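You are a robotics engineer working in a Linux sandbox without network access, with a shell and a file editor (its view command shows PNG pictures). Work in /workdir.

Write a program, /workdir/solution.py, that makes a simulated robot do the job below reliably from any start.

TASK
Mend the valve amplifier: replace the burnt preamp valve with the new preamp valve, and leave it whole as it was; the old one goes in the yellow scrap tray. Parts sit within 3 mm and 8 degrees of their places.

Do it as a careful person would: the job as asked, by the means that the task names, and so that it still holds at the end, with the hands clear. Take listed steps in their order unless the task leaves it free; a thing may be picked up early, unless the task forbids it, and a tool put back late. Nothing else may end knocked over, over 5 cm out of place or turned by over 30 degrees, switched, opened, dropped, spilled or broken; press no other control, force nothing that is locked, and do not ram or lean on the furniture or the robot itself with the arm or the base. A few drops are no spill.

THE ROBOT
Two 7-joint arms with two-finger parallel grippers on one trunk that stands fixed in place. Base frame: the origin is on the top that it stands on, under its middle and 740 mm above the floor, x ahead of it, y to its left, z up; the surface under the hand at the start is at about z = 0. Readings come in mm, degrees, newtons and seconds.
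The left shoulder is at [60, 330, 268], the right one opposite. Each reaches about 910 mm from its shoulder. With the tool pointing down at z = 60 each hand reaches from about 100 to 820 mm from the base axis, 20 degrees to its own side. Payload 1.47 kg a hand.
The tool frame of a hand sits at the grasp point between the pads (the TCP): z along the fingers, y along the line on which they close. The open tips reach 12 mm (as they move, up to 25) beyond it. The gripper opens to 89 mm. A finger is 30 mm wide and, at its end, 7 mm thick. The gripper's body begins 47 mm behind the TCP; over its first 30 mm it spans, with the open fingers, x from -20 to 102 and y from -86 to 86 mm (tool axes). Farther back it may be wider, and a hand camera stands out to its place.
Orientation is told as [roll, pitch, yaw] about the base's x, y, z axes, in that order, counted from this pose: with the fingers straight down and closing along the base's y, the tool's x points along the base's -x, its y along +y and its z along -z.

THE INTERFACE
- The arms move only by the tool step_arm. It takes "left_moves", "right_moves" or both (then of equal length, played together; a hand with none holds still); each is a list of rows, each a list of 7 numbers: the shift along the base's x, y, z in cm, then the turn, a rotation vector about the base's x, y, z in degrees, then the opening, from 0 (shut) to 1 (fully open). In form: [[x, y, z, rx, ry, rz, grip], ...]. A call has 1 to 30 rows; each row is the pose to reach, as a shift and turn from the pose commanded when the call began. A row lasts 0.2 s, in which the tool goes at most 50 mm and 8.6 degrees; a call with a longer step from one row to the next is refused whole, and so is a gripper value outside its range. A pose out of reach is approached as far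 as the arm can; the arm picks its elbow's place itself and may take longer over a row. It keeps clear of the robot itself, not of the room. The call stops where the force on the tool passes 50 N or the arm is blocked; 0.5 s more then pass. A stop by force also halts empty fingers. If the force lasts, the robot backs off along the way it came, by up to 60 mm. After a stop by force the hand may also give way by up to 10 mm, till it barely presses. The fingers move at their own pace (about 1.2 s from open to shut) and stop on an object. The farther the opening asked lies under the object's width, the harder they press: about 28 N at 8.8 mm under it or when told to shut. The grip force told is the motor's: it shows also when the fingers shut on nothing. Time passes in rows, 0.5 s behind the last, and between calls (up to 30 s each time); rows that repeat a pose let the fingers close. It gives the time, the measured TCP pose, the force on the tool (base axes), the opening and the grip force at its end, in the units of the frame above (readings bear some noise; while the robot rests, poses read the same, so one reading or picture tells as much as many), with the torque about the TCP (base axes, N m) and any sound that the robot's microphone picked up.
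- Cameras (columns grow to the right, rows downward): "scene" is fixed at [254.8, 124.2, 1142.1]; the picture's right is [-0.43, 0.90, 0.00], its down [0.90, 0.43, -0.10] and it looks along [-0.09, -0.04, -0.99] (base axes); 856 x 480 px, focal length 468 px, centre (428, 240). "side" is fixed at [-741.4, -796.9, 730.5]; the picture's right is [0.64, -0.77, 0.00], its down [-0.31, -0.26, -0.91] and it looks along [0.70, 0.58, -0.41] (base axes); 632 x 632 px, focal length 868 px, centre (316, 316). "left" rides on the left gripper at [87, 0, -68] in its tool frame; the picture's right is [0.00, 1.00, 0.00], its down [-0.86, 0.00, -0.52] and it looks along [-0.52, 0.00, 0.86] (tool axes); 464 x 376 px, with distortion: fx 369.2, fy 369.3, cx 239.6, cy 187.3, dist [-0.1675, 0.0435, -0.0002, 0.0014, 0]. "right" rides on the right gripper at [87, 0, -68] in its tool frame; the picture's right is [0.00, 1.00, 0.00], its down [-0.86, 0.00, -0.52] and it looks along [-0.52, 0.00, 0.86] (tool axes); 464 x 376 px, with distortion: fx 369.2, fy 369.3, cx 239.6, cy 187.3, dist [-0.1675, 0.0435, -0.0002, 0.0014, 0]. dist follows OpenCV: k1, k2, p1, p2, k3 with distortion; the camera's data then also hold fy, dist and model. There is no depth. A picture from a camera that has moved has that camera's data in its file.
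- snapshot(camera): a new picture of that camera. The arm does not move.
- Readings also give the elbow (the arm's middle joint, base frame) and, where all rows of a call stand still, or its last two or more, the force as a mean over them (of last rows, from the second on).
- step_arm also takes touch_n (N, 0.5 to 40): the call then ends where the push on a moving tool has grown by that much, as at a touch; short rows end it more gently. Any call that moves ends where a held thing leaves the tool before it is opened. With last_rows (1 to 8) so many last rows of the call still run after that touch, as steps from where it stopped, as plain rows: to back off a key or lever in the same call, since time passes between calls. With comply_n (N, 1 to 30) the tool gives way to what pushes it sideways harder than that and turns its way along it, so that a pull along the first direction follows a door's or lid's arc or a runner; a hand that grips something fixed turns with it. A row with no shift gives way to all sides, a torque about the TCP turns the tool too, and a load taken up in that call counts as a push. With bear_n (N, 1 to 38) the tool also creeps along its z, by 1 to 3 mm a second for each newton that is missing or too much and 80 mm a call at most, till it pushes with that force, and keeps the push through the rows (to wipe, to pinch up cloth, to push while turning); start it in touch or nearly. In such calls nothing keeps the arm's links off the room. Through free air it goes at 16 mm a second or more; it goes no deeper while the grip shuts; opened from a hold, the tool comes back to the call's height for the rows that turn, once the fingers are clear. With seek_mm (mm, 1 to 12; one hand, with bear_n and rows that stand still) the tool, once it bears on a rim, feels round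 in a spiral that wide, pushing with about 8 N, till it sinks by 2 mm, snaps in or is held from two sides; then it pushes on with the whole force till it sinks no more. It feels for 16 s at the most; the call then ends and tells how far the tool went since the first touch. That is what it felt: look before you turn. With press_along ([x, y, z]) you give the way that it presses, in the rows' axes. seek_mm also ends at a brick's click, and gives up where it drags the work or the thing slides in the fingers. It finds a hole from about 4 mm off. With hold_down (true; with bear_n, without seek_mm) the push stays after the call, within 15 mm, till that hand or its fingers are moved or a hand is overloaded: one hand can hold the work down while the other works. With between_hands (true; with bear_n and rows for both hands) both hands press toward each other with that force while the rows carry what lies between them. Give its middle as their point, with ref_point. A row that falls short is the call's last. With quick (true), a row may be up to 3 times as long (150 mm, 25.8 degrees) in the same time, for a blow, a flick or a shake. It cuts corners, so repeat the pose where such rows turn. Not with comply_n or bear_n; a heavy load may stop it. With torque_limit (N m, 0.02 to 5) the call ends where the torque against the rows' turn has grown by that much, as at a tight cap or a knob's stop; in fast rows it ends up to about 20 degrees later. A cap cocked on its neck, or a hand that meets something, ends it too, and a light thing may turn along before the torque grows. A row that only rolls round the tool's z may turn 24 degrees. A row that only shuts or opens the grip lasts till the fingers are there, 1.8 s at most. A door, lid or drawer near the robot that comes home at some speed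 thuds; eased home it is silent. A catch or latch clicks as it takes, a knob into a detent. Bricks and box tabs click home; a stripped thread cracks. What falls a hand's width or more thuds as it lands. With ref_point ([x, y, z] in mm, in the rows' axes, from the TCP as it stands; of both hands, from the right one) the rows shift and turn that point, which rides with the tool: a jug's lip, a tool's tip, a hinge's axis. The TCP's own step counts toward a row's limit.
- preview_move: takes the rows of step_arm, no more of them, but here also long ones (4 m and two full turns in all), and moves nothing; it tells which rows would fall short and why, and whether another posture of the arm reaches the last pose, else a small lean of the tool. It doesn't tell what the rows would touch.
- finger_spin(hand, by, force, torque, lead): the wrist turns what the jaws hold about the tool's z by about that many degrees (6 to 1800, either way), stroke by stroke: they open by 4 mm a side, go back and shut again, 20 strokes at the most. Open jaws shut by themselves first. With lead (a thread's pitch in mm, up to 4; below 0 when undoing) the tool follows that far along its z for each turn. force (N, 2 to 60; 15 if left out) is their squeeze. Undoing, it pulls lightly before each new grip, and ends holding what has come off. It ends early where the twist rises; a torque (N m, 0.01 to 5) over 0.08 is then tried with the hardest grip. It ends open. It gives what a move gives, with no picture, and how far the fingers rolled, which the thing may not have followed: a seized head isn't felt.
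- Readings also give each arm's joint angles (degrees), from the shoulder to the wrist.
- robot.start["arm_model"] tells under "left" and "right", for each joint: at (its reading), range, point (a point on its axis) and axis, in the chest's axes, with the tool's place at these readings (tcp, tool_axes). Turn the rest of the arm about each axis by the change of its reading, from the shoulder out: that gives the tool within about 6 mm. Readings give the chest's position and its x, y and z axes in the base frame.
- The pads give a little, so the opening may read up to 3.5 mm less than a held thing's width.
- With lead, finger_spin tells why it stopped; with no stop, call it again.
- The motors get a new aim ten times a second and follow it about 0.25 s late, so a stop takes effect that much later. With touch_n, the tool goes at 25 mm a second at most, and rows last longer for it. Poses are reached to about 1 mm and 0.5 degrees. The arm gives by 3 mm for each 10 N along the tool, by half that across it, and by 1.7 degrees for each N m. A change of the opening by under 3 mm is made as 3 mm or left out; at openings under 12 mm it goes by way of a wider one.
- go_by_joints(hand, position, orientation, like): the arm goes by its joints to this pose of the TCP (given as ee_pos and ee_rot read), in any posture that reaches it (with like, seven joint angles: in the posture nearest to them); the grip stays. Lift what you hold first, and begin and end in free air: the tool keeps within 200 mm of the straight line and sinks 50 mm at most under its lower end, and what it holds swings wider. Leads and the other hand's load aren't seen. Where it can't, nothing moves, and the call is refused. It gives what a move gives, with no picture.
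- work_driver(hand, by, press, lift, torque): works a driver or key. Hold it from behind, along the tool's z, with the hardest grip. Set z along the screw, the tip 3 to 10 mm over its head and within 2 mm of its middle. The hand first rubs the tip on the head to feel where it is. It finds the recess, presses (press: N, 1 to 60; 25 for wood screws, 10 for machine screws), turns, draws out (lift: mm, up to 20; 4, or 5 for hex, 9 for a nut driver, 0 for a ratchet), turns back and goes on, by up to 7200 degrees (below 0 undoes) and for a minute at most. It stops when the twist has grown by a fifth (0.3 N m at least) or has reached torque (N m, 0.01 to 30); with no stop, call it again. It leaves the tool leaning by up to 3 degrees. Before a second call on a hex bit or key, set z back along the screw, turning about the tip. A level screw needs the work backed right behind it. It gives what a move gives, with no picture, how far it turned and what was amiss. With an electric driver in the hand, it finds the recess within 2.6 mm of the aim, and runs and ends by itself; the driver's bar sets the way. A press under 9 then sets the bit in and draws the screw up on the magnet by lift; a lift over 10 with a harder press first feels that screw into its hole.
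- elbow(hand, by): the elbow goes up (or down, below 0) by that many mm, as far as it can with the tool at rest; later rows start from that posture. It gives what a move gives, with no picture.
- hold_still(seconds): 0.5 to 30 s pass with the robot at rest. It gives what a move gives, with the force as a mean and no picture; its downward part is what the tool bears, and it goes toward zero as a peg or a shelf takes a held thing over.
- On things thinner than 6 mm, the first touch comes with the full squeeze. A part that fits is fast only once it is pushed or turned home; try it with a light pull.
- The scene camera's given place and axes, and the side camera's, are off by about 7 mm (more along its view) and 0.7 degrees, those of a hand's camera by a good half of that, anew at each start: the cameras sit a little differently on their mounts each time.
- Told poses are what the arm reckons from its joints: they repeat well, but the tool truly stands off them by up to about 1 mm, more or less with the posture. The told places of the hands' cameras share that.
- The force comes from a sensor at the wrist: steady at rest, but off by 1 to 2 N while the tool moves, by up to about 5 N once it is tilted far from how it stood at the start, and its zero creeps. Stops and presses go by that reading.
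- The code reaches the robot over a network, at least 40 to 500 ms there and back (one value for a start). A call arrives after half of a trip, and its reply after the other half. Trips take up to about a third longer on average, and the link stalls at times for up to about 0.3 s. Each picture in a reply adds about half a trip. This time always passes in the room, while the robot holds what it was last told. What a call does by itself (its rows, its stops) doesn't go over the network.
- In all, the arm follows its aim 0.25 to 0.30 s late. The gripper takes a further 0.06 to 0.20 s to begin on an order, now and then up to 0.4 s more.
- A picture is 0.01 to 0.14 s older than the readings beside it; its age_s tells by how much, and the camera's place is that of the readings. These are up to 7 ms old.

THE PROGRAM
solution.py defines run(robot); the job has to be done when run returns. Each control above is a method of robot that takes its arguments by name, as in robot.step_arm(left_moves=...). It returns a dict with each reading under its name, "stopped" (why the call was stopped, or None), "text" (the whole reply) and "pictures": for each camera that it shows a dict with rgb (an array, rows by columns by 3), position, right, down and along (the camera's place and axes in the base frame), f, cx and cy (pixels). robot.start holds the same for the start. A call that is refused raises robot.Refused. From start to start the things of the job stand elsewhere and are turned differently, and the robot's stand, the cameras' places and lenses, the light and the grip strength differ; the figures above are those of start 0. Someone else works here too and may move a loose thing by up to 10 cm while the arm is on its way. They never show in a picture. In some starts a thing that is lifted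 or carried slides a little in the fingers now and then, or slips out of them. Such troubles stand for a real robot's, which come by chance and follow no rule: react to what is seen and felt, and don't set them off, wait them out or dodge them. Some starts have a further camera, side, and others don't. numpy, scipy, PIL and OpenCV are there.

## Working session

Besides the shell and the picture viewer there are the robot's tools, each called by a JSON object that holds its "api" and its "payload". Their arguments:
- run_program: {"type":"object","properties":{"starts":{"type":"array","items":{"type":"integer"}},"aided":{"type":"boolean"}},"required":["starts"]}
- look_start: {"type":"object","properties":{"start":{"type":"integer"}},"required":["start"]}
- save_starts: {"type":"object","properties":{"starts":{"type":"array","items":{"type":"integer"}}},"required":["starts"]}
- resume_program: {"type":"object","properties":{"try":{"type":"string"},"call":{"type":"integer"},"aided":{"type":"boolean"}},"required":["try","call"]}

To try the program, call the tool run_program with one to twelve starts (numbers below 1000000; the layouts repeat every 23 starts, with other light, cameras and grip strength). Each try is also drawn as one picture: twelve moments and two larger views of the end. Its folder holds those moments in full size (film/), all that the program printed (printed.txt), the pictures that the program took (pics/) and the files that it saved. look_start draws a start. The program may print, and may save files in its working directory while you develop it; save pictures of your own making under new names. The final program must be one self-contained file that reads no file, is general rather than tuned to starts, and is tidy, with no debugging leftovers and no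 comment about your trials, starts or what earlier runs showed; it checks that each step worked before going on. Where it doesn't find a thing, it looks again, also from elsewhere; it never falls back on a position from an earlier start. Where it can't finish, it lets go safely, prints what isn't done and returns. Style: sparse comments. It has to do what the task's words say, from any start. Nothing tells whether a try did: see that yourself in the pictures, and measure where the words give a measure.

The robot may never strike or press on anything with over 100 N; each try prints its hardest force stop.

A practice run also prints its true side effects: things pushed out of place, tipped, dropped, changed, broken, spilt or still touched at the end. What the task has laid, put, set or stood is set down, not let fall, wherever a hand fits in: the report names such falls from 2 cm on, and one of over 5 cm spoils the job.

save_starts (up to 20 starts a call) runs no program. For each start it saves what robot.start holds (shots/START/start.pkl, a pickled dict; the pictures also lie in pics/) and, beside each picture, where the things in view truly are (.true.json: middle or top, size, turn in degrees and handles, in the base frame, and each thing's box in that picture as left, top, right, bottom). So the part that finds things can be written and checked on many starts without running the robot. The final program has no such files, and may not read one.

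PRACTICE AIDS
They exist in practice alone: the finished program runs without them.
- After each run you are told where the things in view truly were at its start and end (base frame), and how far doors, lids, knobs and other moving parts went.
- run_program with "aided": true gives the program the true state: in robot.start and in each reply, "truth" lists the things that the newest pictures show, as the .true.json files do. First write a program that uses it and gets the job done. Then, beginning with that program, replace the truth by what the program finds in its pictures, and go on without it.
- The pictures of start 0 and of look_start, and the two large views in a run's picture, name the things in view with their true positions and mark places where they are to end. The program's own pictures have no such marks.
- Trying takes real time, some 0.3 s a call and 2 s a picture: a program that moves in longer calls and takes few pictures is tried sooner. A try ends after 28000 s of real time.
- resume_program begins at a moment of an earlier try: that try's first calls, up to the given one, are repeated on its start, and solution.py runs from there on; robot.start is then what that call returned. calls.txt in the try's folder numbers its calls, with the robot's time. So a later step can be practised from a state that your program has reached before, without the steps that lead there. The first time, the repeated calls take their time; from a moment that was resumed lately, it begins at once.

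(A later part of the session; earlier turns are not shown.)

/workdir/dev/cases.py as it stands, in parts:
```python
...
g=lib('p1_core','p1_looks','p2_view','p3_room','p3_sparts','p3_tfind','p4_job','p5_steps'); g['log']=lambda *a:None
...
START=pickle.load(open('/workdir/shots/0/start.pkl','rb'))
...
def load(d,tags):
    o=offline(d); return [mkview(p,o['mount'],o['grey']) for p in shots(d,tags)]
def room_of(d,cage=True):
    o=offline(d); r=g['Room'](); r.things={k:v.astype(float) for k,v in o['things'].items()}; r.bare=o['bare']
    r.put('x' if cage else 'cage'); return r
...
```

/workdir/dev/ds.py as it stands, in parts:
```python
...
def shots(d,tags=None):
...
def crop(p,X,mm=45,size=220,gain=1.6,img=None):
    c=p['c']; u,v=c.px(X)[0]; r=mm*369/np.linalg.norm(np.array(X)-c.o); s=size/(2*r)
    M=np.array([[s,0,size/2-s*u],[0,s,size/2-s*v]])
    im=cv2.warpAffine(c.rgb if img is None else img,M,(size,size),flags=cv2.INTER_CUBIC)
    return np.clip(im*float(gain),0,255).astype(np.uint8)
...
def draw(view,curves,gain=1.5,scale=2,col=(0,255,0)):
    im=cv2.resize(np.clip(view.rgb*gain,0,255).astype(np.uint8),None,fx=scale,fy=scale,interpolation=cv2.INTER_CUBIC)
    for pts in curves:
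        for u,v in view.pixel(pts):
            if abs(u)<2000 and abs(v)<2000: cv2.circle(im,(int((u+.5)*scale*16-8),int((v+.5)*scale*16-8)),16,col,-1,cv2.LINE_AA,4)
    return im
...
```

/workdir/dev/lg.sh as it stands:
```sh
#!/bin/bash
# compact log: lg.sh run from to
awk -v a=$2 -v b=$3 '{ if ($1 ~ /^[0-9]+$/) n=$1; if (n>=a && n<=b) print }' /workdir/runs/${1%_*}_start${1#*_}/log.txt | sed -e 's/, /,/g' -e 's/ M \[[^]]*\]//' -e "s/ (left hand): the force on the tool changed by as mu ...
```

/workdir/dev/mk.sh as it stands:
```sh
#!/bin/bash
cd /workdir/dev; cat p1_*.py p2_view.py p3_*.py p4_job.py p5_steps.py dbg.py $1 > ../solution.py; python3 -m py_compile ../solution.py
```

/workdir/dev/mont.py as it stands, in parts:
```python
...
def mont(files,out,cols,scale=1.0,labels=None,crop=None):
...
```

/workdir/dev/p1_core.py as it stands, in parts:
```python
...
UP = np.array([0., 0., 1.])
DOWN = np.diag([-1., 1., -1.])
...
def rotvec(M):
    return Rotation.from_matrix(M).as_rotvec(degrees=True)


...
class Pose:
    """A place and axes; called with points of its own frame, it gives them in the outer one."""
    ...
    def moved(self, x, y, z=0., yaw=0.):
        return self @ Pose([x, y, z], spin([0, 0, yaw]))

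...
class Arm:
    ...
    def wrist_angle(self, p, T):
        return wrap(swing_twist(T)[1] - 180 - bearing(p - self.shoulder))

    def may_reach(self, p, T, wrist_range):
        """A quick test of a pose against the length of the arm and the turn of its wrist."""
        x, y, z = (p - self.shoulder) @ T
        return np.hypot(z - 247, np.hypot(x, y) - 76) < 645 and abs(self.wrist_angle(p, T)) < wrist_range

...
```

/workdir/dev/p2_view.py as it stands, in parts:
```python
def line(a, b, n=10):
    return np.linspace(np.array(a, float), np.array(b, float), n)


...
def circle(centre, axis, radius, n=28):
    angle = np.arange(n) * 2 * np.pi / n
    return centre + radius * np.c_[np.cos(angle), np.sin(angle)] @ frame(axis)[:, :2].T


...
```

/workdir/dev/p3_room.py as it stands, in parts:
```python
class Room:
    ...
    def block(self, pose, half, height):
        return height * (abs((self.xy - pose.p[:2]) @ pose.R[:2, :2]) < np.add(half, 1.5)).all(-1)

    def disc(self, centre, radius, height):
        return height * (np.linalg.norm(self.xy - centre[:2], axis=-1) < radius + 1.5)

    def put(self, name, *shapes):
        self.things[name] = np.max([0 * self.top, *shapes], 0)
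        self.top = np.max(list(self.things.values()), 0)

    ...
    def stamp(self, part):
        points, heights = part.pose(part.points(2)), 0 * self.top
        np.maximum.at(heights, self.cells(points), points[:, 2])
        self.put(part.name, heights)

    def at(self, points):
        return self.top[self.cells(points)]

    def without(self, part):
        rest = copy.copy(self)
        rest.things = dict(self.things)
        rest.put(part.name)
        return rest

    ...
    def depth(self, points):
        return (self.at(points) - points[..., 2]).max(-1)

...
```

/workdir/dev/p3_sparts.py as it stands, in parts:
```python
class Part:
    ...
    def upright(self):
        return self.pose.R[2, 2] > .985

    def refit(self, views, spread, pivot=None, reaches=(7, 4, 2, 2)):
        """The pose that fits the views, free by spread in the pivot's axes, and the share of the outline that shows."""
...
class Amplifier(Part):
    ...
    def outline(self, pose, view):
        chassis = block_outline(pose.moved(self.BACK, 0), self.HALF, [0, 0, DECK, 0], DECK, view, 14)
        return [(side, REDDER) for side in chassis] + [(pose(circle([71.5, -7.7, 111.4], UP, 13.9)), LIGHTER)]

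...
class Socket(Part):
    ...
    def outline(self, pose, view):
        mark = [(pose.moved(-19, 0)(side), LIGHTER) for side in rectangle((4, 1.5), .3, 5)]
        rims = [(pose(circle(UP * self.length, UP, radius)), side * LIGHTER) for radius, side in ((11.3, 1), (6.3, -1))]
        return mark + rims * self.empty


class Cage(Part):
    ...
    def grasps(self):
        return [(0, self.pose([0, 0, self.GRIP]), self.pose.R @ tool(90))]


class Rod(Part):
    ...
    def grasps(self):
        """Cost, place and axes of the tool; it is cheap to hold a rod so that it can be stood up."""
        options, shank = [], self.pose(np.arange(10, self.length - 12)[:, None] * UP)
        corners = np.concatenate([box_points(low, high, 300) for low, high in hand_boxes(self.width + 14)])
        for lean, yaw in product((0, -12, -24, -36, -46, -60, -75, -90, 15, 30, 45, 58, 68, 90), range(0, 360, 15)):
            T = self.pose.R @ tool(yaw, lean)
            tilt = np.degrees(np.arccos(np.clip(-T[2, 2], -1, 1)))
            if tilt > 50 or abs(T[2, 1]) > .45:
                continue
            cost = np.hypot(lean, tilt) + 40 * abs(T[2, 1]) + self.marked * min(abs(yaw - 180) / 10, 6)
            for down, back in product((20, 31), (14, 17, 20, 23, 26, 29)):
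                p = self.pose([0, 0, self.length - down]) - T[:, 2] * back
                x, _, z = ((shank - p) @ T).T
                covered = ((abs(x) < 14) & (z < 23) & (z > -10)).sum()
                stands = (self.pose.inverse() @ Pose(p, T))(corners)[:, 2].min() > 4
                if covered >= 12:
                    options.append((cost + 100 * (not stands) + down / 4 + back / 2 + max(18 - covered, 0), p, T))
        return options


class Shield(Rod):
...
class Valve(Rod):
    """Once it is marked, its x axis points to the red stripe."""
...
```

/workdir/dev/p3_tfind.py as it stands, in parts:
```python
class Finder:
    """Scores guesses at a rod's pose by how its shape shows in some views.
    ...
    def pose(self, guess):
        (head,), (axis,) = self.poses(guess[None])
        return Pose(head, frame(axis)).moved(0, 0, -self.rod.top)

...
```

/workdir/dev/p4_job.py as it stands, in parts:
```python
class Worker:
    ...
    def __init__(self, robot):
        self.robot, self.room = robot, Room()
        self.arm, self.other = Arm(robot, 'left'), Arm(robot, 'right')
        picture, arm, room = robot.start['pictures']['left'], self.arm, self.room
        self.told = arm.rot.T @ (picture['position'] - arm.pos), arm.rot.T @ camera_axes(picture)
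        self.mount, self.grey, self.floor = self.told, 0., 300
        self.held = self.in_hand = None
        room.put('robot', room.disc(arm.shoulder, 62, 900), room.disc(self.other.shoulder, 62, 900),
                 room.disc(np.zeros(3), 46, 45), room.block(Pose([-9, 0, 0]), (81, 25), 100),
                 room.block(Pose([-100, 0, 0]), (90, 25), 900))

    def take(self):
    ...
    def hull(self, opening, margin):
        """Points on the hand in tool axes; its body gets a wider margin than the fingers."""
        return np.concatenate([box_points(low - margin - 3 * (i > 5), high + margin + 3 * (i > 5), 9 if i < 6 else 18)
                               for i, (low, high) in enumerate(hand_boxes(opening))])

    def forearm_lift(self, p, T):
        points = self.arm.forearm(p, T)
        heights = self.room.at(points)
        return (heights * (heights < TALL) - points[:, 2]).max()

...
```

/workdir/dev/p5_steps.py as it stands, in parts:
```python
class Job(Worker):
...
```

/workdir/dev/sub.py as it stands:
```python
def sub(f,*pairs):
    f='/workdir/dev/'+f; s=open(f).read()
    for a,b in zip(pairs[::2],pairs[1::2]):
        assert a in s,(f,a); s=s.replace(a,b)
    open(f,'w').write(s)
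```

```bash
cd /workdir/dev; cat > t_reach.py <<'E'
from cases import *
globals().update({k:v for k,v in g.items() if k!='log'})
import collections
def mk(d):
    job=Job(types.SimpleNamespace(start=START)); job.room=room_of(d,True); return job
def why(job,part):
    arm,room=job.arm,job.room.without(part); hull=job.hull(part.width+18,1.5); c=collections.Counter(); best=[]
    for cost,p,T in part.grasps():
        pts=p+hull@T.T; dep=room.at(pts)-pts[:,2]; i=dep.argmax()
        r=(not arm.may_reach(p,T,165), room.depth(pts)>=0, job.forearm_lift(p,T)>=0)
        c[r]+=1
        best.append((sum(r),round(dep.max(),1),round(cost),r,hull[i].round(),pts[i].round(),round(job.forearm_lift(p,T)),round(arm.wrist_angle(p,T))))
    print(dict(c))
    for b in sorted(best,key=lambda b:b[:3])[:3]: print('  ',b)
if __name__=='__main__':
  for d,part,X in [('019_start64',Valve('new valve'),[24.1,-217.7,0,185.3,90]),('019_start64',Shield(),[251.4,-131.4,0,8.4,90]),('019_start60',Valve('new valve'),[305,-8,0,171,90]),('019_start61',Valve('new valve'),[345,-275.8,0,287,90]),('019_start62',Valve('new valve'),[273,-245.7,0,171,90]),('019_start67',Valve('new valve'),[247.9,-79.5,0,114,90])]:
    job=mk(d); f=Finder(part,[],job.room,np.zeros(3)); part.pose=f.pose(np.array(X,float)); print(d,part.name,X); why(job,part)
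E
grep -l "345.34" /workdir/runs/019_*/log.txt; grep -l "273.17" /workdir/runs/019_*/log.txt; grep -l "247.91" /workdir/runs/019_*/log.txt;grep -l "305.05" /workdir/runs/019_*/log.txt; OMP_NUM_THREADS=1 python3 t_reach.py
```

```text
/workdir/runs/019_start62/log.txt
/workdir/runs/019_start63/log.txt
/workdir/runs/019_start67/log.txt
/workdir/runs/019_start60/log.txt
019_start64 new valve [24.1, -217.7, 0, 185.3, 90]
{(False, np.True_, np.False_): 174}
   (np.int64(1), np.float64(5.8), 106, (False, np.True_, np.False_), array([18., 28., 26.]), array([  23., -193.,   -6.]), -177, -79)
   (np.int64(1), np.float64(6.7), 203, (False, np.True_, np.False_), array([-18., -28.,  26.]), array([  12., -194.,   -7.]), -185, 101)
   (np.int64(1), np.float64(7.7), 200, (False, np.True_, np.False_), array([-18., -28.,  26.]), array([  25., -193.,   -8.]), -161, 103)
019_start64 shield [251.4, -131.4, 0, 8.4, 90]
{(False, np.True_, np.False_): 174}
   (np.int64(1), np.float64(43.9), 222, (False, np.True_, np.False_), array([ 0., 20., 25.]), array([ 229., -114.,   16.]), -146, -102)
   (np.int64(1), np.float64(43.9), 222, (False, np.True_, np.False_), array([-18., -20.,  25.]), array([ 211., -117.,   16.]), -146, 78)
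   (np.int64(1), np.float64(43.9), 225, (False, np.True_, np.False_), array([ 0., 20., 25.]), array([ 218., -116.,   16.]), -147, -101)
019_start60 new valve [305, -8, 0, 171, 90]
{(False, np.True_, np.True_): 48, (False, np.True_, np.False_): 126}
   (np.int64(1), np.float64(4.8), 191, (False, np.True_, np.False_), array([-62.,  -8., -97.]), array([222.,  13., 107.]), -116, 45)
   (np.int64(1), np.float64(5.5), 188, (False, np.True_, np.False_), array([-18.,  18.,  26.]), array([294., -24.,  -6.]), -111, 45)
   (np.int64(1), np.float64(7.7), 190, (False, np.True_, np.False_), array([-62.,  -8., -97.]), array([223.,  13., 104.]), -114, 45)
019_start61 new valve [345, -275.8, 0, 287, 90]
{(True, np.True_, np.False_): 153, (False, np.True_, np.False_): 21}
   (np.int64(1), np.float64(12.3), 222, (False, np.True_, np.False_), array([ 9., 23., 26.]), array([ 324., -286.,   14.]), -176, -9)
   (np.int64(1), np.float64(12.3), 226, (False, np.True_, np.False_), array([18., 23., 26.]), array([ 323., -284.,   14.]), -189, -9)
   (np.int64(1), np.float64(15.2), 217, (False, np.True_, np.False_), array([ 0., 23., 26.]), array([ 320., -278.,   11.]), -174, -9)
019_start62 new valve [273, -245.7, 0, 171, 90]
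{(False, np.True_, np.False_): 174}
   (np.int64(1), np.float64(5.8), 106, (False, np.True_, np.False_), array([18., 28., 26.]), array([ 278., -221.,   -6.]), -113, -117)
   (np.int64(1), np.float64(6.4), 212, (False, np.True_, np.False_), array([18., 28., 26.]), array([ 302., -278.,   20.]), -121, 62)
   (np.int64(1), np.float64(6.7), 203, (False, np.True_, np.False_), array([-18., -28.,  26.]), array([ 267., -220.,   -7.]), -119, 62)
019_start67 new valve [247.9, -79.5, 0, 114, 90]
{(False, np.True_, np.False_): 71, (False, np.True_, np.True_): 16, (True, np.True_, np.True_): 20, (True, np.True_, np.False_): 67}
   (np.int64(1), np.float64(99.6), 222, (False, np.True_, np.False_), array([-18.,  18.,  26.]), array([226., -76.,  12.]), -170, -1)
   (np.int64(1), np.float64(99.6), 226, (False, np.True_, np.False_), array([-18.,  18.,  26.]), array([231., -86.,  12.]), -169, -1)
   (np.int64(1), np.float64(102.5), 217, (False, np.True_, np.False_), array([-18.,  18.,  26.]), array([226., -76.,   9.]), -167, -1)
```

```bash
cd /workdir/dev; cat mont.py; python3 - <<'E'
from ds import *
S=shots('019_start64')
print([(p['n'],p['tag']) for p in S][:14])
mont([np.clip(p['pic']['rgb']*1.3,0,255).astype(np.uint8) for p in S[2:11]],'/tmp/m1.png',3,1,[str(p['n'])+p['tag'] for p in S[2:11]])
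E
./lg.sh 019_64 0 36 | cut -c1-170; ls /workdir/runs/019_start64 /workdir/runs/019_start64/film | head -70 | tr '\n' ' '
```

```text
import sys
from PIL import Image, ImageDraw
def mont(files,out,cols,scale=1.0,labels=None,crop=None):
    ims=[Image.open(f).convert('RGB') if isinstance(f,str) else Image.fromarray(f) for f in files]
    if crop: ims=[i.crop(crop) for i in ims]
    ims=[i.resize((int(i.width*scale),int(i.height*scale)),Image.LANCZOS) for i in ims]
    w=max(i.width for i in ims);h=max(i.height for i in ims)
    rows=(len(ims)+cols-1)//cols
    M=Image.new('RGB',(w*cols,h*rows))
    for k,i in enumerate(ims):
        M.paste(i,((k%cols)*w,(k//cols)*h))
        ImageDraw.Draw(M).text(((k%cols)*w+3,(k//cols)*h+3),str(labels[k]) if labels else (files[k][-28:] if isinstance(files[k],str) else str(k)),fill=(255,255,0))
    M.save(out)
if __name__=='__main__':
    mont(sys.argv[4:],sys.argv[1],int(sys.argv[2]),float(sys.argv[3]))
[(5, 'survey'), (7, 'survey'), (9, 'survey'), (13, 'new_valve_far'), (16, 'new_valve_far'), (19, 'new_valve_far'), (22, 'new_valve_near'), (27, 'new_valve_near'), (30, 'new_valve_near'), (33, 'new_valve_near'), (39, 'cage_round'), (42, 'cage_round'), (45, 'cage_round'), (50, 'cage_over')]
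1 go_b r t 2.5 [606.7,-377.3,326.4] [9.3,29.5,-91.5] F [-0.1,0.6,0.9] w 88.8 J [99,-32,-98,94,-2,70,-88]  
2 go_b r t 4.5 [611.6,-516.3,408.8] [15.2,2.0,-108.2] F [0.2,-0.2,-0.5] w 88.8 J [141,-10,-158,79,-2,75,-88]  
3 5.4 [317.3,45.3,403.9] [0.0,0.0,0.1] F [0.0,-0.1,0.0] w 88.8 J [37,-16,8,104,2,91,-134]  
4 go_b l t 8.2 [278.9,470.7,455.8] [0.0,20.2,-180.0] F [0.3,-0.1,0.2] w 88.8 J [-35,-49,-4,123,9,90,-37]  
5 snap survey
6 go_b l t 11.0 [278.5,99.6,455.5] [-0.3,19.9,-180.0] F [0.2,0.2,0.2] w 88.8 J [50,-36,5,115,-13,89,54]  
7 snap survey
8 go_b l t 13.2 [258.7,-200.2,454.7] [-0.1,20.0,180.0] F [-0.3,-0.3,0.0] w 88.8 J [80,20,-3,55,-18,98,73]  
9 snap survey
refit amplifier 3 [-10.19   0.42  -0.     0.    -0.     2.06] 0.66
refit amplifier 3 [ 7.4  -3.   -0.   -0.   -0.    2.18] 0.41
amp 0.5341667 [137.35  19.81  -0.  ] 0.66
tray 0.9561839 [ 267. -333.    0.] 2.0
board 0.74979943 [ 129. -210.    0.]
10 17.2 [259.2,-199.8,455.5] [0.0,20.1,180.0] F [0.0,0.0,-0.2] w 50.8 J [80,20,-3,55,-18,98,73]  
12 19.6 [108.4,-98.0,256.9] [0.1,0.1,-140.1] F [0.2,-0.2,0.0] w 50.8 J [81,-8,1,121,0,67,123]  
13 snap new_valve_far
15 22.0 [215.8,-209.4,256.6] [-0.1,0.1,-180.0] F [0.2,0.0,0.1] w 50.8 J [74,16,-1,90,0,72,73]  
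16 snap new_valve_far
18 26.2 [190.8,-249.6,279.4] [-0.2,0.0,70.0] F [0.2,0.0,0.3] w 50.8 J [68,24,12,77,-5,79,-29]  
19 snap new_valve_far
lead [  24.41 -218.01    0.    184.99   90.  ] 3.08
21 32.8 [74.2,-167.9,127.8] [-0.2,0.0,144.9] F [0.0,-0.1,0.4] w 50.8 J [77,12,11,118,-3,49,55]  
22 snap new_valve_near
23 preview left hand would fall short: row 7,8,9,10 (row 7: the arm would meet the other arm; short by 15.0 mm and 6.0 degrees; 
24 preview left hand would fall short: row 4,5,6,7,8,9,10 (row 4: the arm would meet the other arm; short by 12.0 mm and 7.0 
26 36.4 [-17.4,-193.9,128.1] [-0.1,0.1,64.8] F [0.1,0.0,0.2] w 50.8 J [79,18,20,111,-8,51,-11]  
27 snap new_valve_near
29 39.7 [-12.8,-205.1,106.5] [-0.1,0.0,-15.0] F [0.0,0.1,0.3] w 50.8 J [71,24,28,109,-14,49,-87]  
30 snap new_valve_near
32 41.7 [73.1,-170.4,127.8] [0.0,-0.2,-40.1] F [0.2,0.1,0.2] w 50.8 J [56,15,33,118,-11,49,-123]  
33 snap new_valve_near
found [  24.11 -217.73    0.    185.32   90.  ] 1.59 | T [35.0,-217.0,10.0] 95.0 90
34 49.6 [73.1,-170.4,127.6] [0.0,-0.2,-40.0] F [-0.1,-0.1,0.1] w 38.9 J [56,15,33,118,-11,49,-123]  
TROUBLE the new valve is out of reach | T [35.0,-217.0,10.0] 95.0 90
35 52.3 [72.8,-170.4,227.9] [0.0,-0.2,-40.1] F [0.2,-0.1,0.0] w 38.9 J [54,7,35,110,-4,64,-128]  
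36 elbo l t 53.3 [72.8,-170.5,227.7] [0.0,-0.1,-40.0] F [0.1,-0.1,0.0] w 38.9 J [54,7,35,109,-4,64,-128] {'by': 120} ['left hand out of reach,approached as far as the arm
/workdir/runs/019_start64: calls.txt film film.png log.txt pics pics.pkl printed.txt solution.py v005_survey.png v007_survey.png v009_survey.png v013_new_valve_far.png v016_new_valve_far.png v019_new_valve_far.png v022_new_valve_near.png v027_new_valve_near.png v030_new_valve_near.png v033_new_valve_near.png v039_cage_round.png v042_cage_round.png v045_cage_round.png v050_cage_over.png v054_cage_grip.png v066_shield_over.png v070_shield_grip.png v080_shield_far.png v083_shield_far.png v086_shield_far.png v089_shield_near.png v093_shield_near.png v097_shield_near.png v103_burnt_valve_over.png v116_burnt_valve_far.png v121_burnt_valve_far.png v124_burnt_valve_far.png v127_burnt_valve_near.png v130_burnt_valve_near.png v133_burnt_valve_near.png  /workdir/runs/019_start64/film: 00_0s.png 01_11s.png 02_30s.png 03_42s.png 04_62s.png 05_76s.png 06_95s.png 07_109s.png 08_129s.png 09_146s.png 10_174s.png 11_194s.png 
```

View /tmp/m1.png

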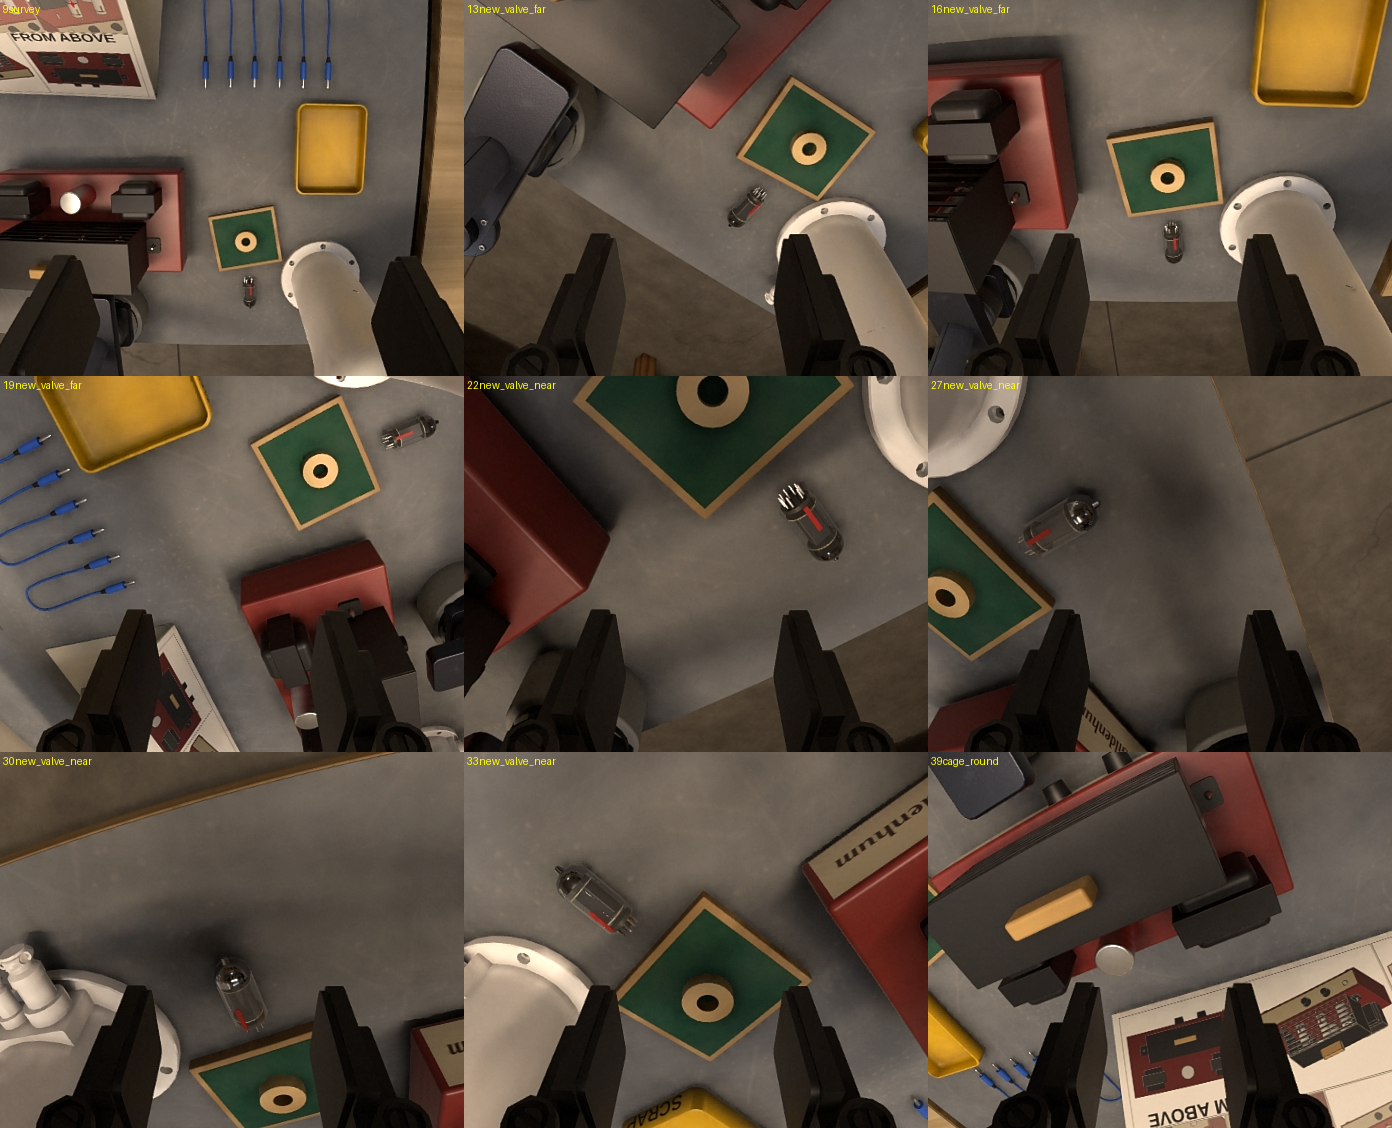

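```bash
cd /workdir/dev; python3 - <<'E'
from cases import *
globals().update({k:v for k,v in g.items() if k!='log'})
V=load('019_start64',['survey','new_valve_far','new_valve_near'])
c=np.array([60,-330,0.])
ims=[]
for v in [V[2],V[3],V[4],V[8]]:
    ims.append(draw(v,[circle(c+UP*z,UP,r,60) for z,r in((12,63),(30,46),(90,46),(150,46))]+[line(c+[-85,-28,50],c+[-85,28,50]),line(c+[-45,28,50],c+[-85,28,50])],1.2,1.5))
mont(ims,'/tmp/m1.png',2,1,list('abcd'))
E
```

```text
(no output)
```

View /tmp/m1.png

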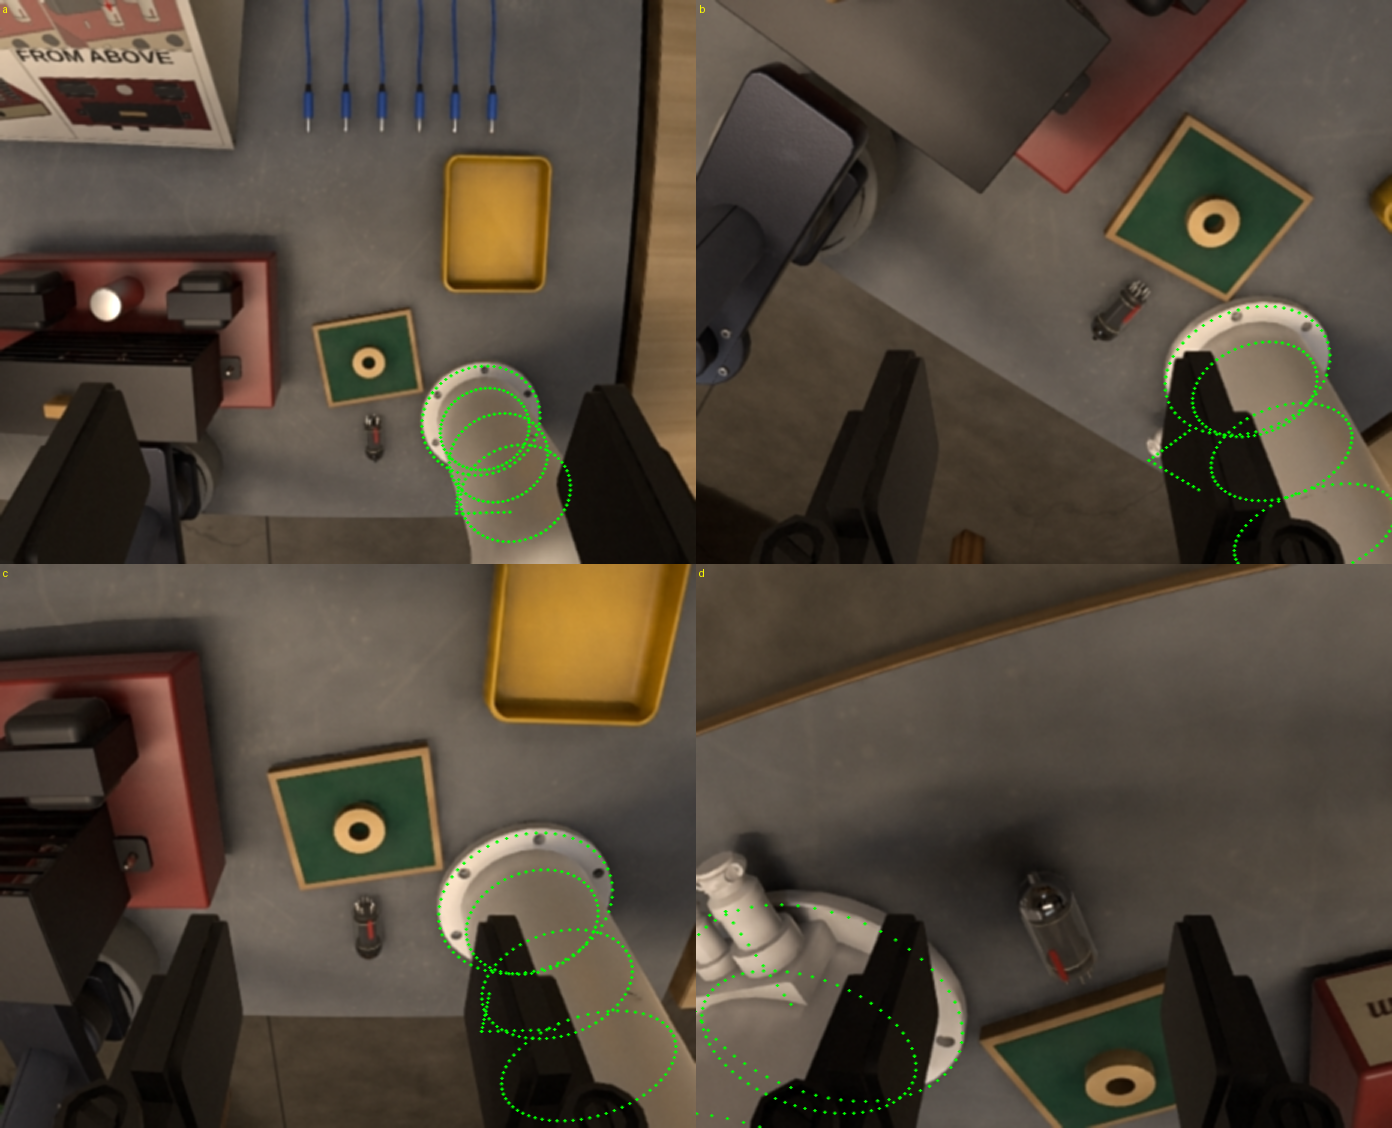

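```bash
cd /workdir/dev; python3 - <<'E'
from sub import sub
sub('p4_job.py',"""        room.put('robot', room.disc(arm.shoulder, 62, 900), room.disc(self.other.shoulder, 62, 900),
                 room.disc(np.zeros(3), 46, 45), room.block(Pose([-9, 0, 0]), (81, 25), 100),
                 room.block(Pose([-100, 0, 0]), (90, 25), 900))
""","""        shapes = [room.disc(np.zeros(3), 46, 45), room.block(Pose([-9, 0, 0]), (81, 25), 100),
                  room.block(Pose([-100, 0, 0]), (90, 25), 900)]
        for foot in (arm.shoulder, self.other.shoulder):
            shapes += [room.disc(foot, 46, 900), room.disc(foot, 63, 14), room.block(Pose(foot).moved(-60, 0), (32, 28), 60)]
        room.put('robot', *shapes)
""")
sub('p3_sparts.py',"range(0, 360, 15)):\n            T = self.pose.R","np.arange(0, 360, 15 if self.upright() else 7.5)):\n            T = self.pose.R")
E
rm /tmp/cache_*.pkl
cat > t_reach.py <<'E'
from cases import *
globals().update({k:v for k,v in g.items() if k!='log'})
import collections,time
def mk(d,cage=True):
    job=Job(types.SimpleNamespace(start=START)); job.room=room_of(d,cage); return job
def why(job,part,extra=18):
    arm,room=job.arm,job.room.without(part); hull=job.hull(part.width+extra,1.5); c=collections.Counter(); best=[]
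    for cost,p,T in part.grasps():
        pts=p+hull@T.T; dep=room.at(pts)-pts[:,2]; i=dep.argmax()
        r=(int(not arm.may_reach(p,T,165)), int(room.depth(pts)>=0), int(job.forearm_lift(p,T)>=0))
        c[r]+=1
        best.append((sum(r),float(max(round(dep.max(),1),0)),round(cost),r,hull[i].round().tolist(),pts[i].round().tolist(),round(job.forearm_lift(p,T)),round(arm.wrist_angle(p,T)),rotvec(T@DOWN).round().tolist(),p.round().tolist()))
    print(extra,dict(c))
    for b in sorted(best,key=lambda b:b[:3])[:2]: print('  ',b)
if __name__=='__main__':
  ims=[]
  for d,part,X in [('019_start64',Valve('new valve'),[24.1,-217.7,0,185.3,90]),('019_start60',Valve('new valve'),[305,-8,0,171,90]),('019_start62',Valve('new valve'),[345,-275.8,0,287,90]),('019_start63',Valve('new valve'),[273,-245.7,0,171,90]),('019_start67',Valve('new valve'),[247.9,-79.5,0,114,90])]:
    job=mk(d); f=Finder(part,[],job.room,np.zeros(3)); part.pose=f.pose(np.array(X,float)); print(d,part.name,X); why(job,part); why(job,part,10)
    job.room.stamp(part); im=cv2.applyColorMap(np.uint8(np.clip(np.sqrt(job.room.top)*18,0,255)),cv2.COLORMAP_JET)[::-1,::-1][20:260,130:460]; ims.append(im.copy())
  mont(ims,'/tmp/m1.png',3,1.3)
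E
OMP_NUM_THREADS=1 python3 t_reach.py
```

```text
019_start64 new valve [24.1, -217.7, 0, 185.3, 90]
18 {(0, 1, 0): 402, (0, 0, 0): 8}
   (0, 0.0, 211, (0, 0, 0), [-18.0, -28.0, 26.0], [10.0, -191.0, 1.0], -200, 99, [1.0, -11.0, -174.0], [29.0, -215.0, 30.0])
   (0, 0.0, 211, (0, 0, 0), [-18.0, 28.0, 26.0], [44.0, -188.0, 1.0], -200, -81, [-7.0, -0.0, 5.0], [29.0, -215.0, 30.0])
10 {(0, 1, 0): 392, (0, 0, 0): 18}
   (0, 0.0, 94, (0, 0, 0), [18.0, -24.0, 26.0], [28.0, -242.0, 1.0], -186, -82, [1.0, -22.0, 5.0], [32.0, -217.0, 32.0])
   (0, 0.0, 200, (0, 0, 0), [-18.0, 14.0, 26.0], [26.0, -232.0, 3.0], -196, 98, [23.0, 1.0, -173.0], [35.0, -217.0, 33.0])
019_start60 new valve [305, -8, 0, 171, 90]
18 {(0, 1, 1): 115, (0, 1, 0): 295}
   (1, 0.5, 204, (0, 1, 0), [-18.0, 28.0, 26.0], [301.0, -35.0, -0.0], -117, 43, [-23.0, -9.0, 168.0], [315.0, -13.0, 33.0])
   (1, 3.4, 197, (0, 1, 0), [-18.0, 28.0, 26.0], [291.0, -33.0, -3.0], -107, 44, [-23.0, -9.0, 168.0], [305.0, -11.0, 30.0])
10 {(0, 1, 1): 115, (0, 1, 0): 295}
   (1, 0.4, 204, (0, 1, 0), [-18.0, 24.0, 26.0], [302.0, -31.0, -0.0], -117, 43, [-23.0, -9.0, 168.0], [315.0, -13.0, 33.0])
   (1, 3.3, 197, (0, 1, 0), [-18.0, 24.0, 26.0], [292.0, -29.0, -3.0], -107, 44, [-23.0, -9.0, 168.0], [305.0, -11.0, 30.0])
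019_start62 new valve [345, -275.8, 0, 287, 90]
18 {(1, 1, 0): 359, (0, 1, 0): 51}
   (1, 11.3, 229, (0, 1, 0), [9.0, 18.0, 26.0], [329.0, -284.0, 15.0], -185, -9, [16.0, 21.0, 105.0], [352.0, -268.0, 32.0])
   (1, 11.3, 232, (0, 1, 0), [18.0, 18.0, 26.0], [328.0, -282.0, 15.0], -185, -9, [16.0, 21.0, 105.0], [349.0, -257.0, 32.0])
10 {(1, 1, 0): 359, (0, 1, 0): 51}
   (1, 13.3, 229, (0, 1, 0), [9.0, 14.0, 26.0], [332.0, -283.0, 13.0], -185, -9, [16.0, 21.0, 105.0], [352.0, -268.0, 32.0])
   (1, 13.3, 232, (0, 1, 0), [18.0, 14.0, 26.0], [332.0, -281.0, 13.0], -185, -9, [16.0, 21.0, 105.0], [349.0, -257.0, 32.0])
019_start63 new valve [273, -245.7, 0, 171, 90]
18 {(0, 1, 0): 410}
   (1, 5.8, 106, (0, 1, 0), [18.0, 28.0, 26.0], [278.0, -221.0, -6.0], -113, -117, [-16.0, -21.0, -6.0], [282.0, -241.0, 31.0])
   (1, 6.4, 212, (0, 1, 0), [18.0, 28.0, 26.0], [302.0, -278.0, 20.0], -121, 62, [-21.0, 24.0, 170.0], [284.0, -242.0, 32.0])
10 {(0, 1, 0): 406, (0, 0, 0): 4}
   (0, 0.0, 211, (0, 0, 0), [9.0, -24.0, 26.0], [291.0, -225.0, 1.0], -160, 60, [1.0, 11.0, 171.0], [279.0, -244.0, 30.0])
   (0, 0.0, 211, (0, 0, 0), [-18.0, 24.0, 26.0], [299.0, -226.0, 1.0], -160, -120, [-7.0, 1.0, -9.0], [279.0, -244.0, 30.0])
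019_start67 new valve [247.9, -79.5, 0, 114, 90]
18 {(0, 1, 0): 166, (0, 1, 1): 39, (1, 1, 1): 49, (1, 1, 0): 156}
   (1, 97.3, 228, (0, 1, 0), [-18.0, 18.0, 26.0], [227.0, -76.0, 15.0], -185, -2, [15.0, 22.0, 112.0], [258.0, -81.0, 32.0])
   (1, 97.3, 231, (0, 1, 0), [-18.0, 18.0, 26.0], [231.0, -86.0, 15.0], -185, -2, [15.0, 22.0, 112.0], [263.0, -91.0, 32.0])
10 {(0, 1, 0): 166, (0, 1, 1): 39, (1, 1, 1): 49, (1, 1, 0): 156}
   (1, 97.3, 231, (0, 1, 0), [-18.0, 19.0, 26.0], [230.0, -86.0, 15.0], -185, -2, [15.0, 22.0, 112.0], [263.0, -91.0, 32.0])
   (1, 99.3, 228, (0, 1, 0), [-18.0, 14.0, 26.0], [230.0, -74.0, 13.0], -185, -2, [15.0, 22.0, 112.0], [258.0, -81.0, 32.0])
```

View /tmp/m1.png

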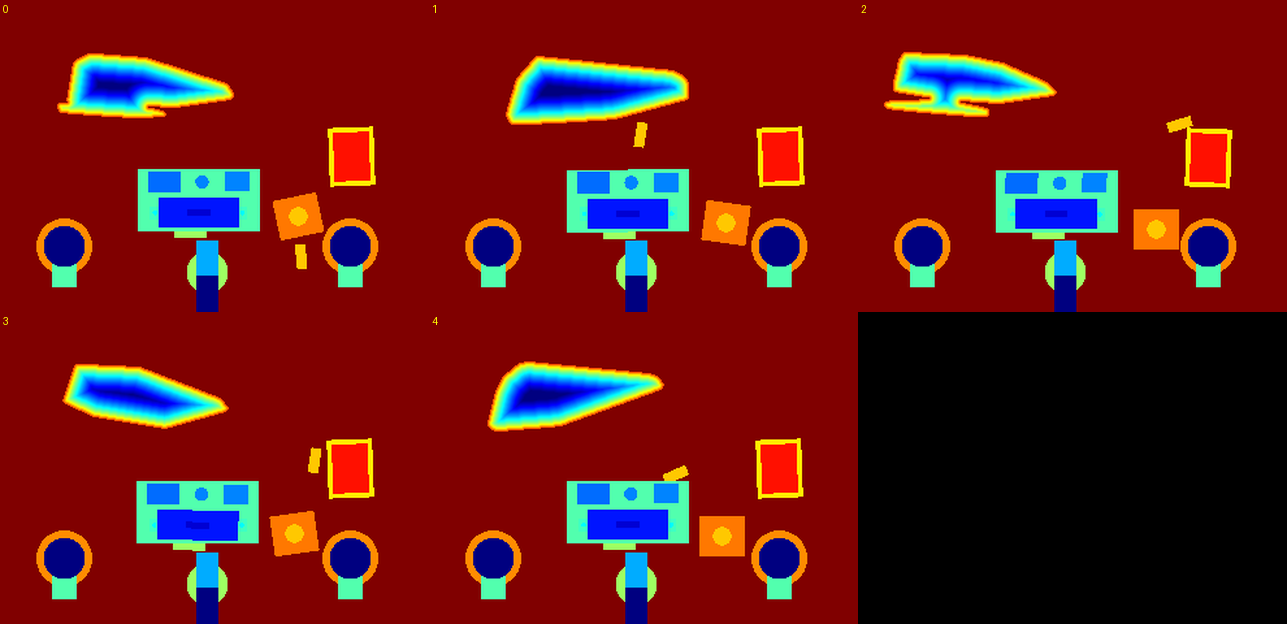

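```bash
cd /workdir/dev; grep -n "socket is out of reach" -B14 /workdir/runs/019_start63/log.txt | cut -c1-330; echo; grep -n "burnt valve is not where" -B22 /workdir/runs/019_start65/log.txt | cut -c1-200
```

```text
180-189 snap shield_far
181-191 step l t 280.5 [378.6, -240.2, 285.3] [0.0, 0.0, 144.9] F [0.1, 0.1, -0.3] M [-0.02, 0.01, -0.01] w 55.6 J [62, 42, -3, 47, 2, 90, 24]  
182-192 snap shield_far
183-lead [ 218.06 -290.38    4.     92.21   90.  ] 2.09
184-194 step l t 286.0 [234.6, -308.6, 137.6] [0.1, 0.0, -150.1] F [0.2, 0.2, -0.1] M [-0.01, 0.03, 0.0] w 55.6 J [83, 44, -14, 68, 10, 67, 99]  
185-195 snap shield_near
186-197 step l t 289.4 [232.7, -330.8, 138.2] [0.0, 0.1, 134.9] F [0.2, 0.4, -0.2] M [-0.04, 0.02, 0.0] w 55.6 J [75, 49, 0, 58, 0, 71, 30]  
187-198 snap shield_near
188-200 step l t 293.0 [207.6, -332.4, 138.4] [0.1, 0.2, 44.7] F [0.0, 0.4, -0.3] M [-0.05, -0.03, -0.01] w 55.6 J [69, 49, 14, 60, -11, 71, -52]  
189-201 snap shield_near
190-found [ 218.45 -289.66    4.     93.66   90.  ] -0.04 | T [221.0, -318.0, 17.0] 5.0 90
191-202 step l t 298.8 [207.5, -332.3, 138.2] [0.1, 0.2, 44.8] F [0.0, 0.5, -0.3] M [-0.07, -0.02, -0.01] w 34.4 J [69, 49, 14, 60, -11, 71, -52]  
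192-203 preview left hand would fall short: row 1, 2, 3, 4, 5, 6, 7, 8, 9, 10, 11, 12 (row 1: the arm would meet the other arm; short by
193-204 preview left hand would fall short: row 1, 2, 3, 4, 5, 6, 7, 8, 9, 10, 11, 12 (row 1: the arm would meet the other arm; short by
194:TROUBLE the socket is out of reach | T [221.0, -318.0, 17.0] 5.0 90

192-207 step l t 287.2 [158.6, 132.4, 202.8] [-0.2, 0.2, -24.8] F [0.3, -0.2, 0.2] M [0.03, 0.05, 0.0] w 50.8 J [113, -69, -38, 159, -35, 86, -103]  
193-208 snap burnt_valve_near
194-209 elbo l t 288.9 [158.3, 132.2, 202.8] [-0.1, 0.2, -24.8] F [0.2, -0.3, 0.2] M [0.04, 0.03, 0.0] w 50.8 J [69, -53, -5, 161, -4, 71, -137] {'by': 120} ['left hand out of reach, approached as far
195-211 step l t 291.2 [114.5, 71.8, 203.0] [0.0, 0.2, 15.0] F [0.3, -0.2, 0.4] M [0.05, 0.05, 0.0] w 50.8 J [65, -42, 11, 156, 8, 66, -94]  
196-212 snap burnt_valve_near
197-214 step l t 295.0 [140.6, 57.6, 202.9] [-0.1, -0.2, 105.0] F [0.5, -0.4, 0.5] M [0.06, 0.09, 0.0] w 50.8 J [41, -41, 28, 152, 20, 67, -19]  
198-215 snap burnt_valve_near
199-found [134.81  76.18  60.     1.86   0.  ] 2.2 | T [135.0, 76.0, 89.0] -90.0 0
200-216 step l t 300.6 [140.6, 57.7, 202.8] [0.0, -0.2, 105.0] F [0.3, -0.3, 0.3] M [0.04, 0.06, -0.01] w 34.8 J [41, -41, 28, 152, 20, 67, -19]  
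201-218 step l t 304.6 [134.3, 76.4, 152.1] [0.0, 0.0, -0.4] F [0.1, 0.1, 0.2] M [-0.01, 0.01, -0.01] w 34.8 J [65, -37, 8, 162, 6, 55, -112]  
202-219 snap burnt_valve_over
203-refit socket 1 [-0.24 -0.56  0.   -0.   -0.    0.  ] 0.5 | T [135.0, 76.0, 89.0] -90.0 0
204-220 step l t 306.0 [134.4, 77.4, 211.9] [-0.1, 0.0, -0.3] F [0.6, 0.0, 0.0] M [0.01, 0.09, 0.0] w 34.8 J [64, -42, 7, 155, 5, 67, -112]  
205-222 step l t 308.2 [128.8, 178.4, 384.0] [-0.1, 0.0, -25.0] F [0.3, -0.2, 0.0] M [0.02, 0.05, 0.0] w 34.8 J [71, -58, -2, 133, -2, 104, -135]  
206-223 snap amp
207-225 step l t 312.0 [65.9, -80.4, 384.1] [-0.1, -0.1, 45.1] F [0.3, -0.2, 0.4] M [0.03, 0.06, -0.01] w 34.8 J [64, -13, 21, 104, 4, 88, -50]  
208-226 snap amp
209-228 step l t 315.1 [201.0, -115.8, 384.0] [-0.2, 0.1, 104.9] F [-0.3, -0.1, 0.5] M [0.01, -0.02, 0.0] w 34.8 J [53, -1, 18, 92, 0, 88, -2]  
210-229 snap amp
211-refit amplifier 3 [ 0.   -1.74 -0.    0.    0.    1.6 ] 0.39
212-refit amplifier 3 [-2.84 -2.2   0.    0.    0.    1.9 ] 0.27
213-amp 0.78750956 [135.46  20.29  -0.  ] 0.39
214:TROUBLE the burnt valve is not where it was seen
```

```bash
cd /workdir/dev; grep -h "refit socket" /workdir/runs/01[5-9]_*/log.txt | cut -c1-70; python3 - <<'E'
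from cases import *
globals().update({k:v for k,v in g.items() if k!='log'})
ims=[];labs=[]
for d in ['019_start65','019_start64','019_start60','019_start61','019_start66','016_start1','016_start19']:
    for v in load(d,['burnt_valve_over'])[:2]:
        t=v.info['t'].get('burnt preamp valve')
        if not t or t['centre'][2]<80: continue
        s=Socket(); s.pose=Pose([*t['centre'][:2],60.]); pose,share=s.refit([v],s.RESTING,reaches=(12,7,4,2,2))
        im=draw(v,[c for c,_ in s.outline(pose,v)],1.6,1)
        ims.append(crop(v.info,s.pose([-8,0,0]),40,300,1,np.clip(v.info['pic']['rgb']*1.8,0,255).astype(np.uint8))); labs.append(d+' %.2f'%share)
mont(ims,'/tmp/m1.png',4,1,labs)
E
```

```text
refit socket 1 [-0.35  0.39  0.    0.   -0.   -0.  ] 0.8 | T [135.0, 7
refit socket 1 [-0.59 -0.27 -0.    0.    0.   -0.  ] 0.99 | T [135.0, 
refit socket 1 [-0.36  0.05  0.   -0.   -0.    0.  ] 0.75 | T [135.0, 
refit socket 1 [-0.09 -0.12  0.    0.   -0.   -0.  ] 0.99 | T [135.0, 
refit socket 1 [-0.01 -0.12  0.   -0.   -0.    0.  ] 0.75 | T [135.0, 
refit socket 1 [ 0.09 -0.55  0.   -0.   -0.    0.  ] 1.0 | T [135.0, 7
refit socket 1 [ 0.13 -0.17  0.   -0.   -0.    0.  ] 1.0 | T [135.0, 7
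refit socket 1 [-0.01 -0.3  -0.    0.    0.   -0.  ] 1.0 | T [135.0, 7
refit socket 1 [ 0.28  0.11  0.    0.   -0.   -0.  ] 1.0 | T [136.0, 7
refit socket 1 [ 0.32 -0.05  0.   -0.   -0.   -0.  ] 1.0 | T [135.0, 7
refit socket 1 [-0.05  0.23  0.    0.   -0.   -0.  ] 1.0 | T [135.0, 7
refit socket 1 [-0.1   0.08  0.    0.   -0.    0.  ] 0.75 | T [135.0, 
refit socket 1 [ 0.54 -0.02  0.    0.   -0.   -0.  ] 1.0 | T [135.0, 7
refit socket 1 [-0.27 -0.29  0.   -0.   -0.    0.  ] 1.0 | T [135.0, 7
refit socket 1 [-0.21 -0.1   0.   -0.   -0.    0.  ] 0.5 | T [135.0, 7
refit socket 1 [-0.3   0.26  0.    0.   -0.   -0.  ] 0.5 | T [135.0, 7
refit socket 1 [-0.24 -0.56  0.   -0.   -0.    0.  ] 0.5 | T [135.0, 7
refit socket 1 [-0.    0.41  0.    0.   -0.   -0.  ] 1.0 | T [135.0, 1
refit socket 1 [-0.49 -0.09  0.    0.   -0.    0.  ] 1.0 | T [135.0, 7
```

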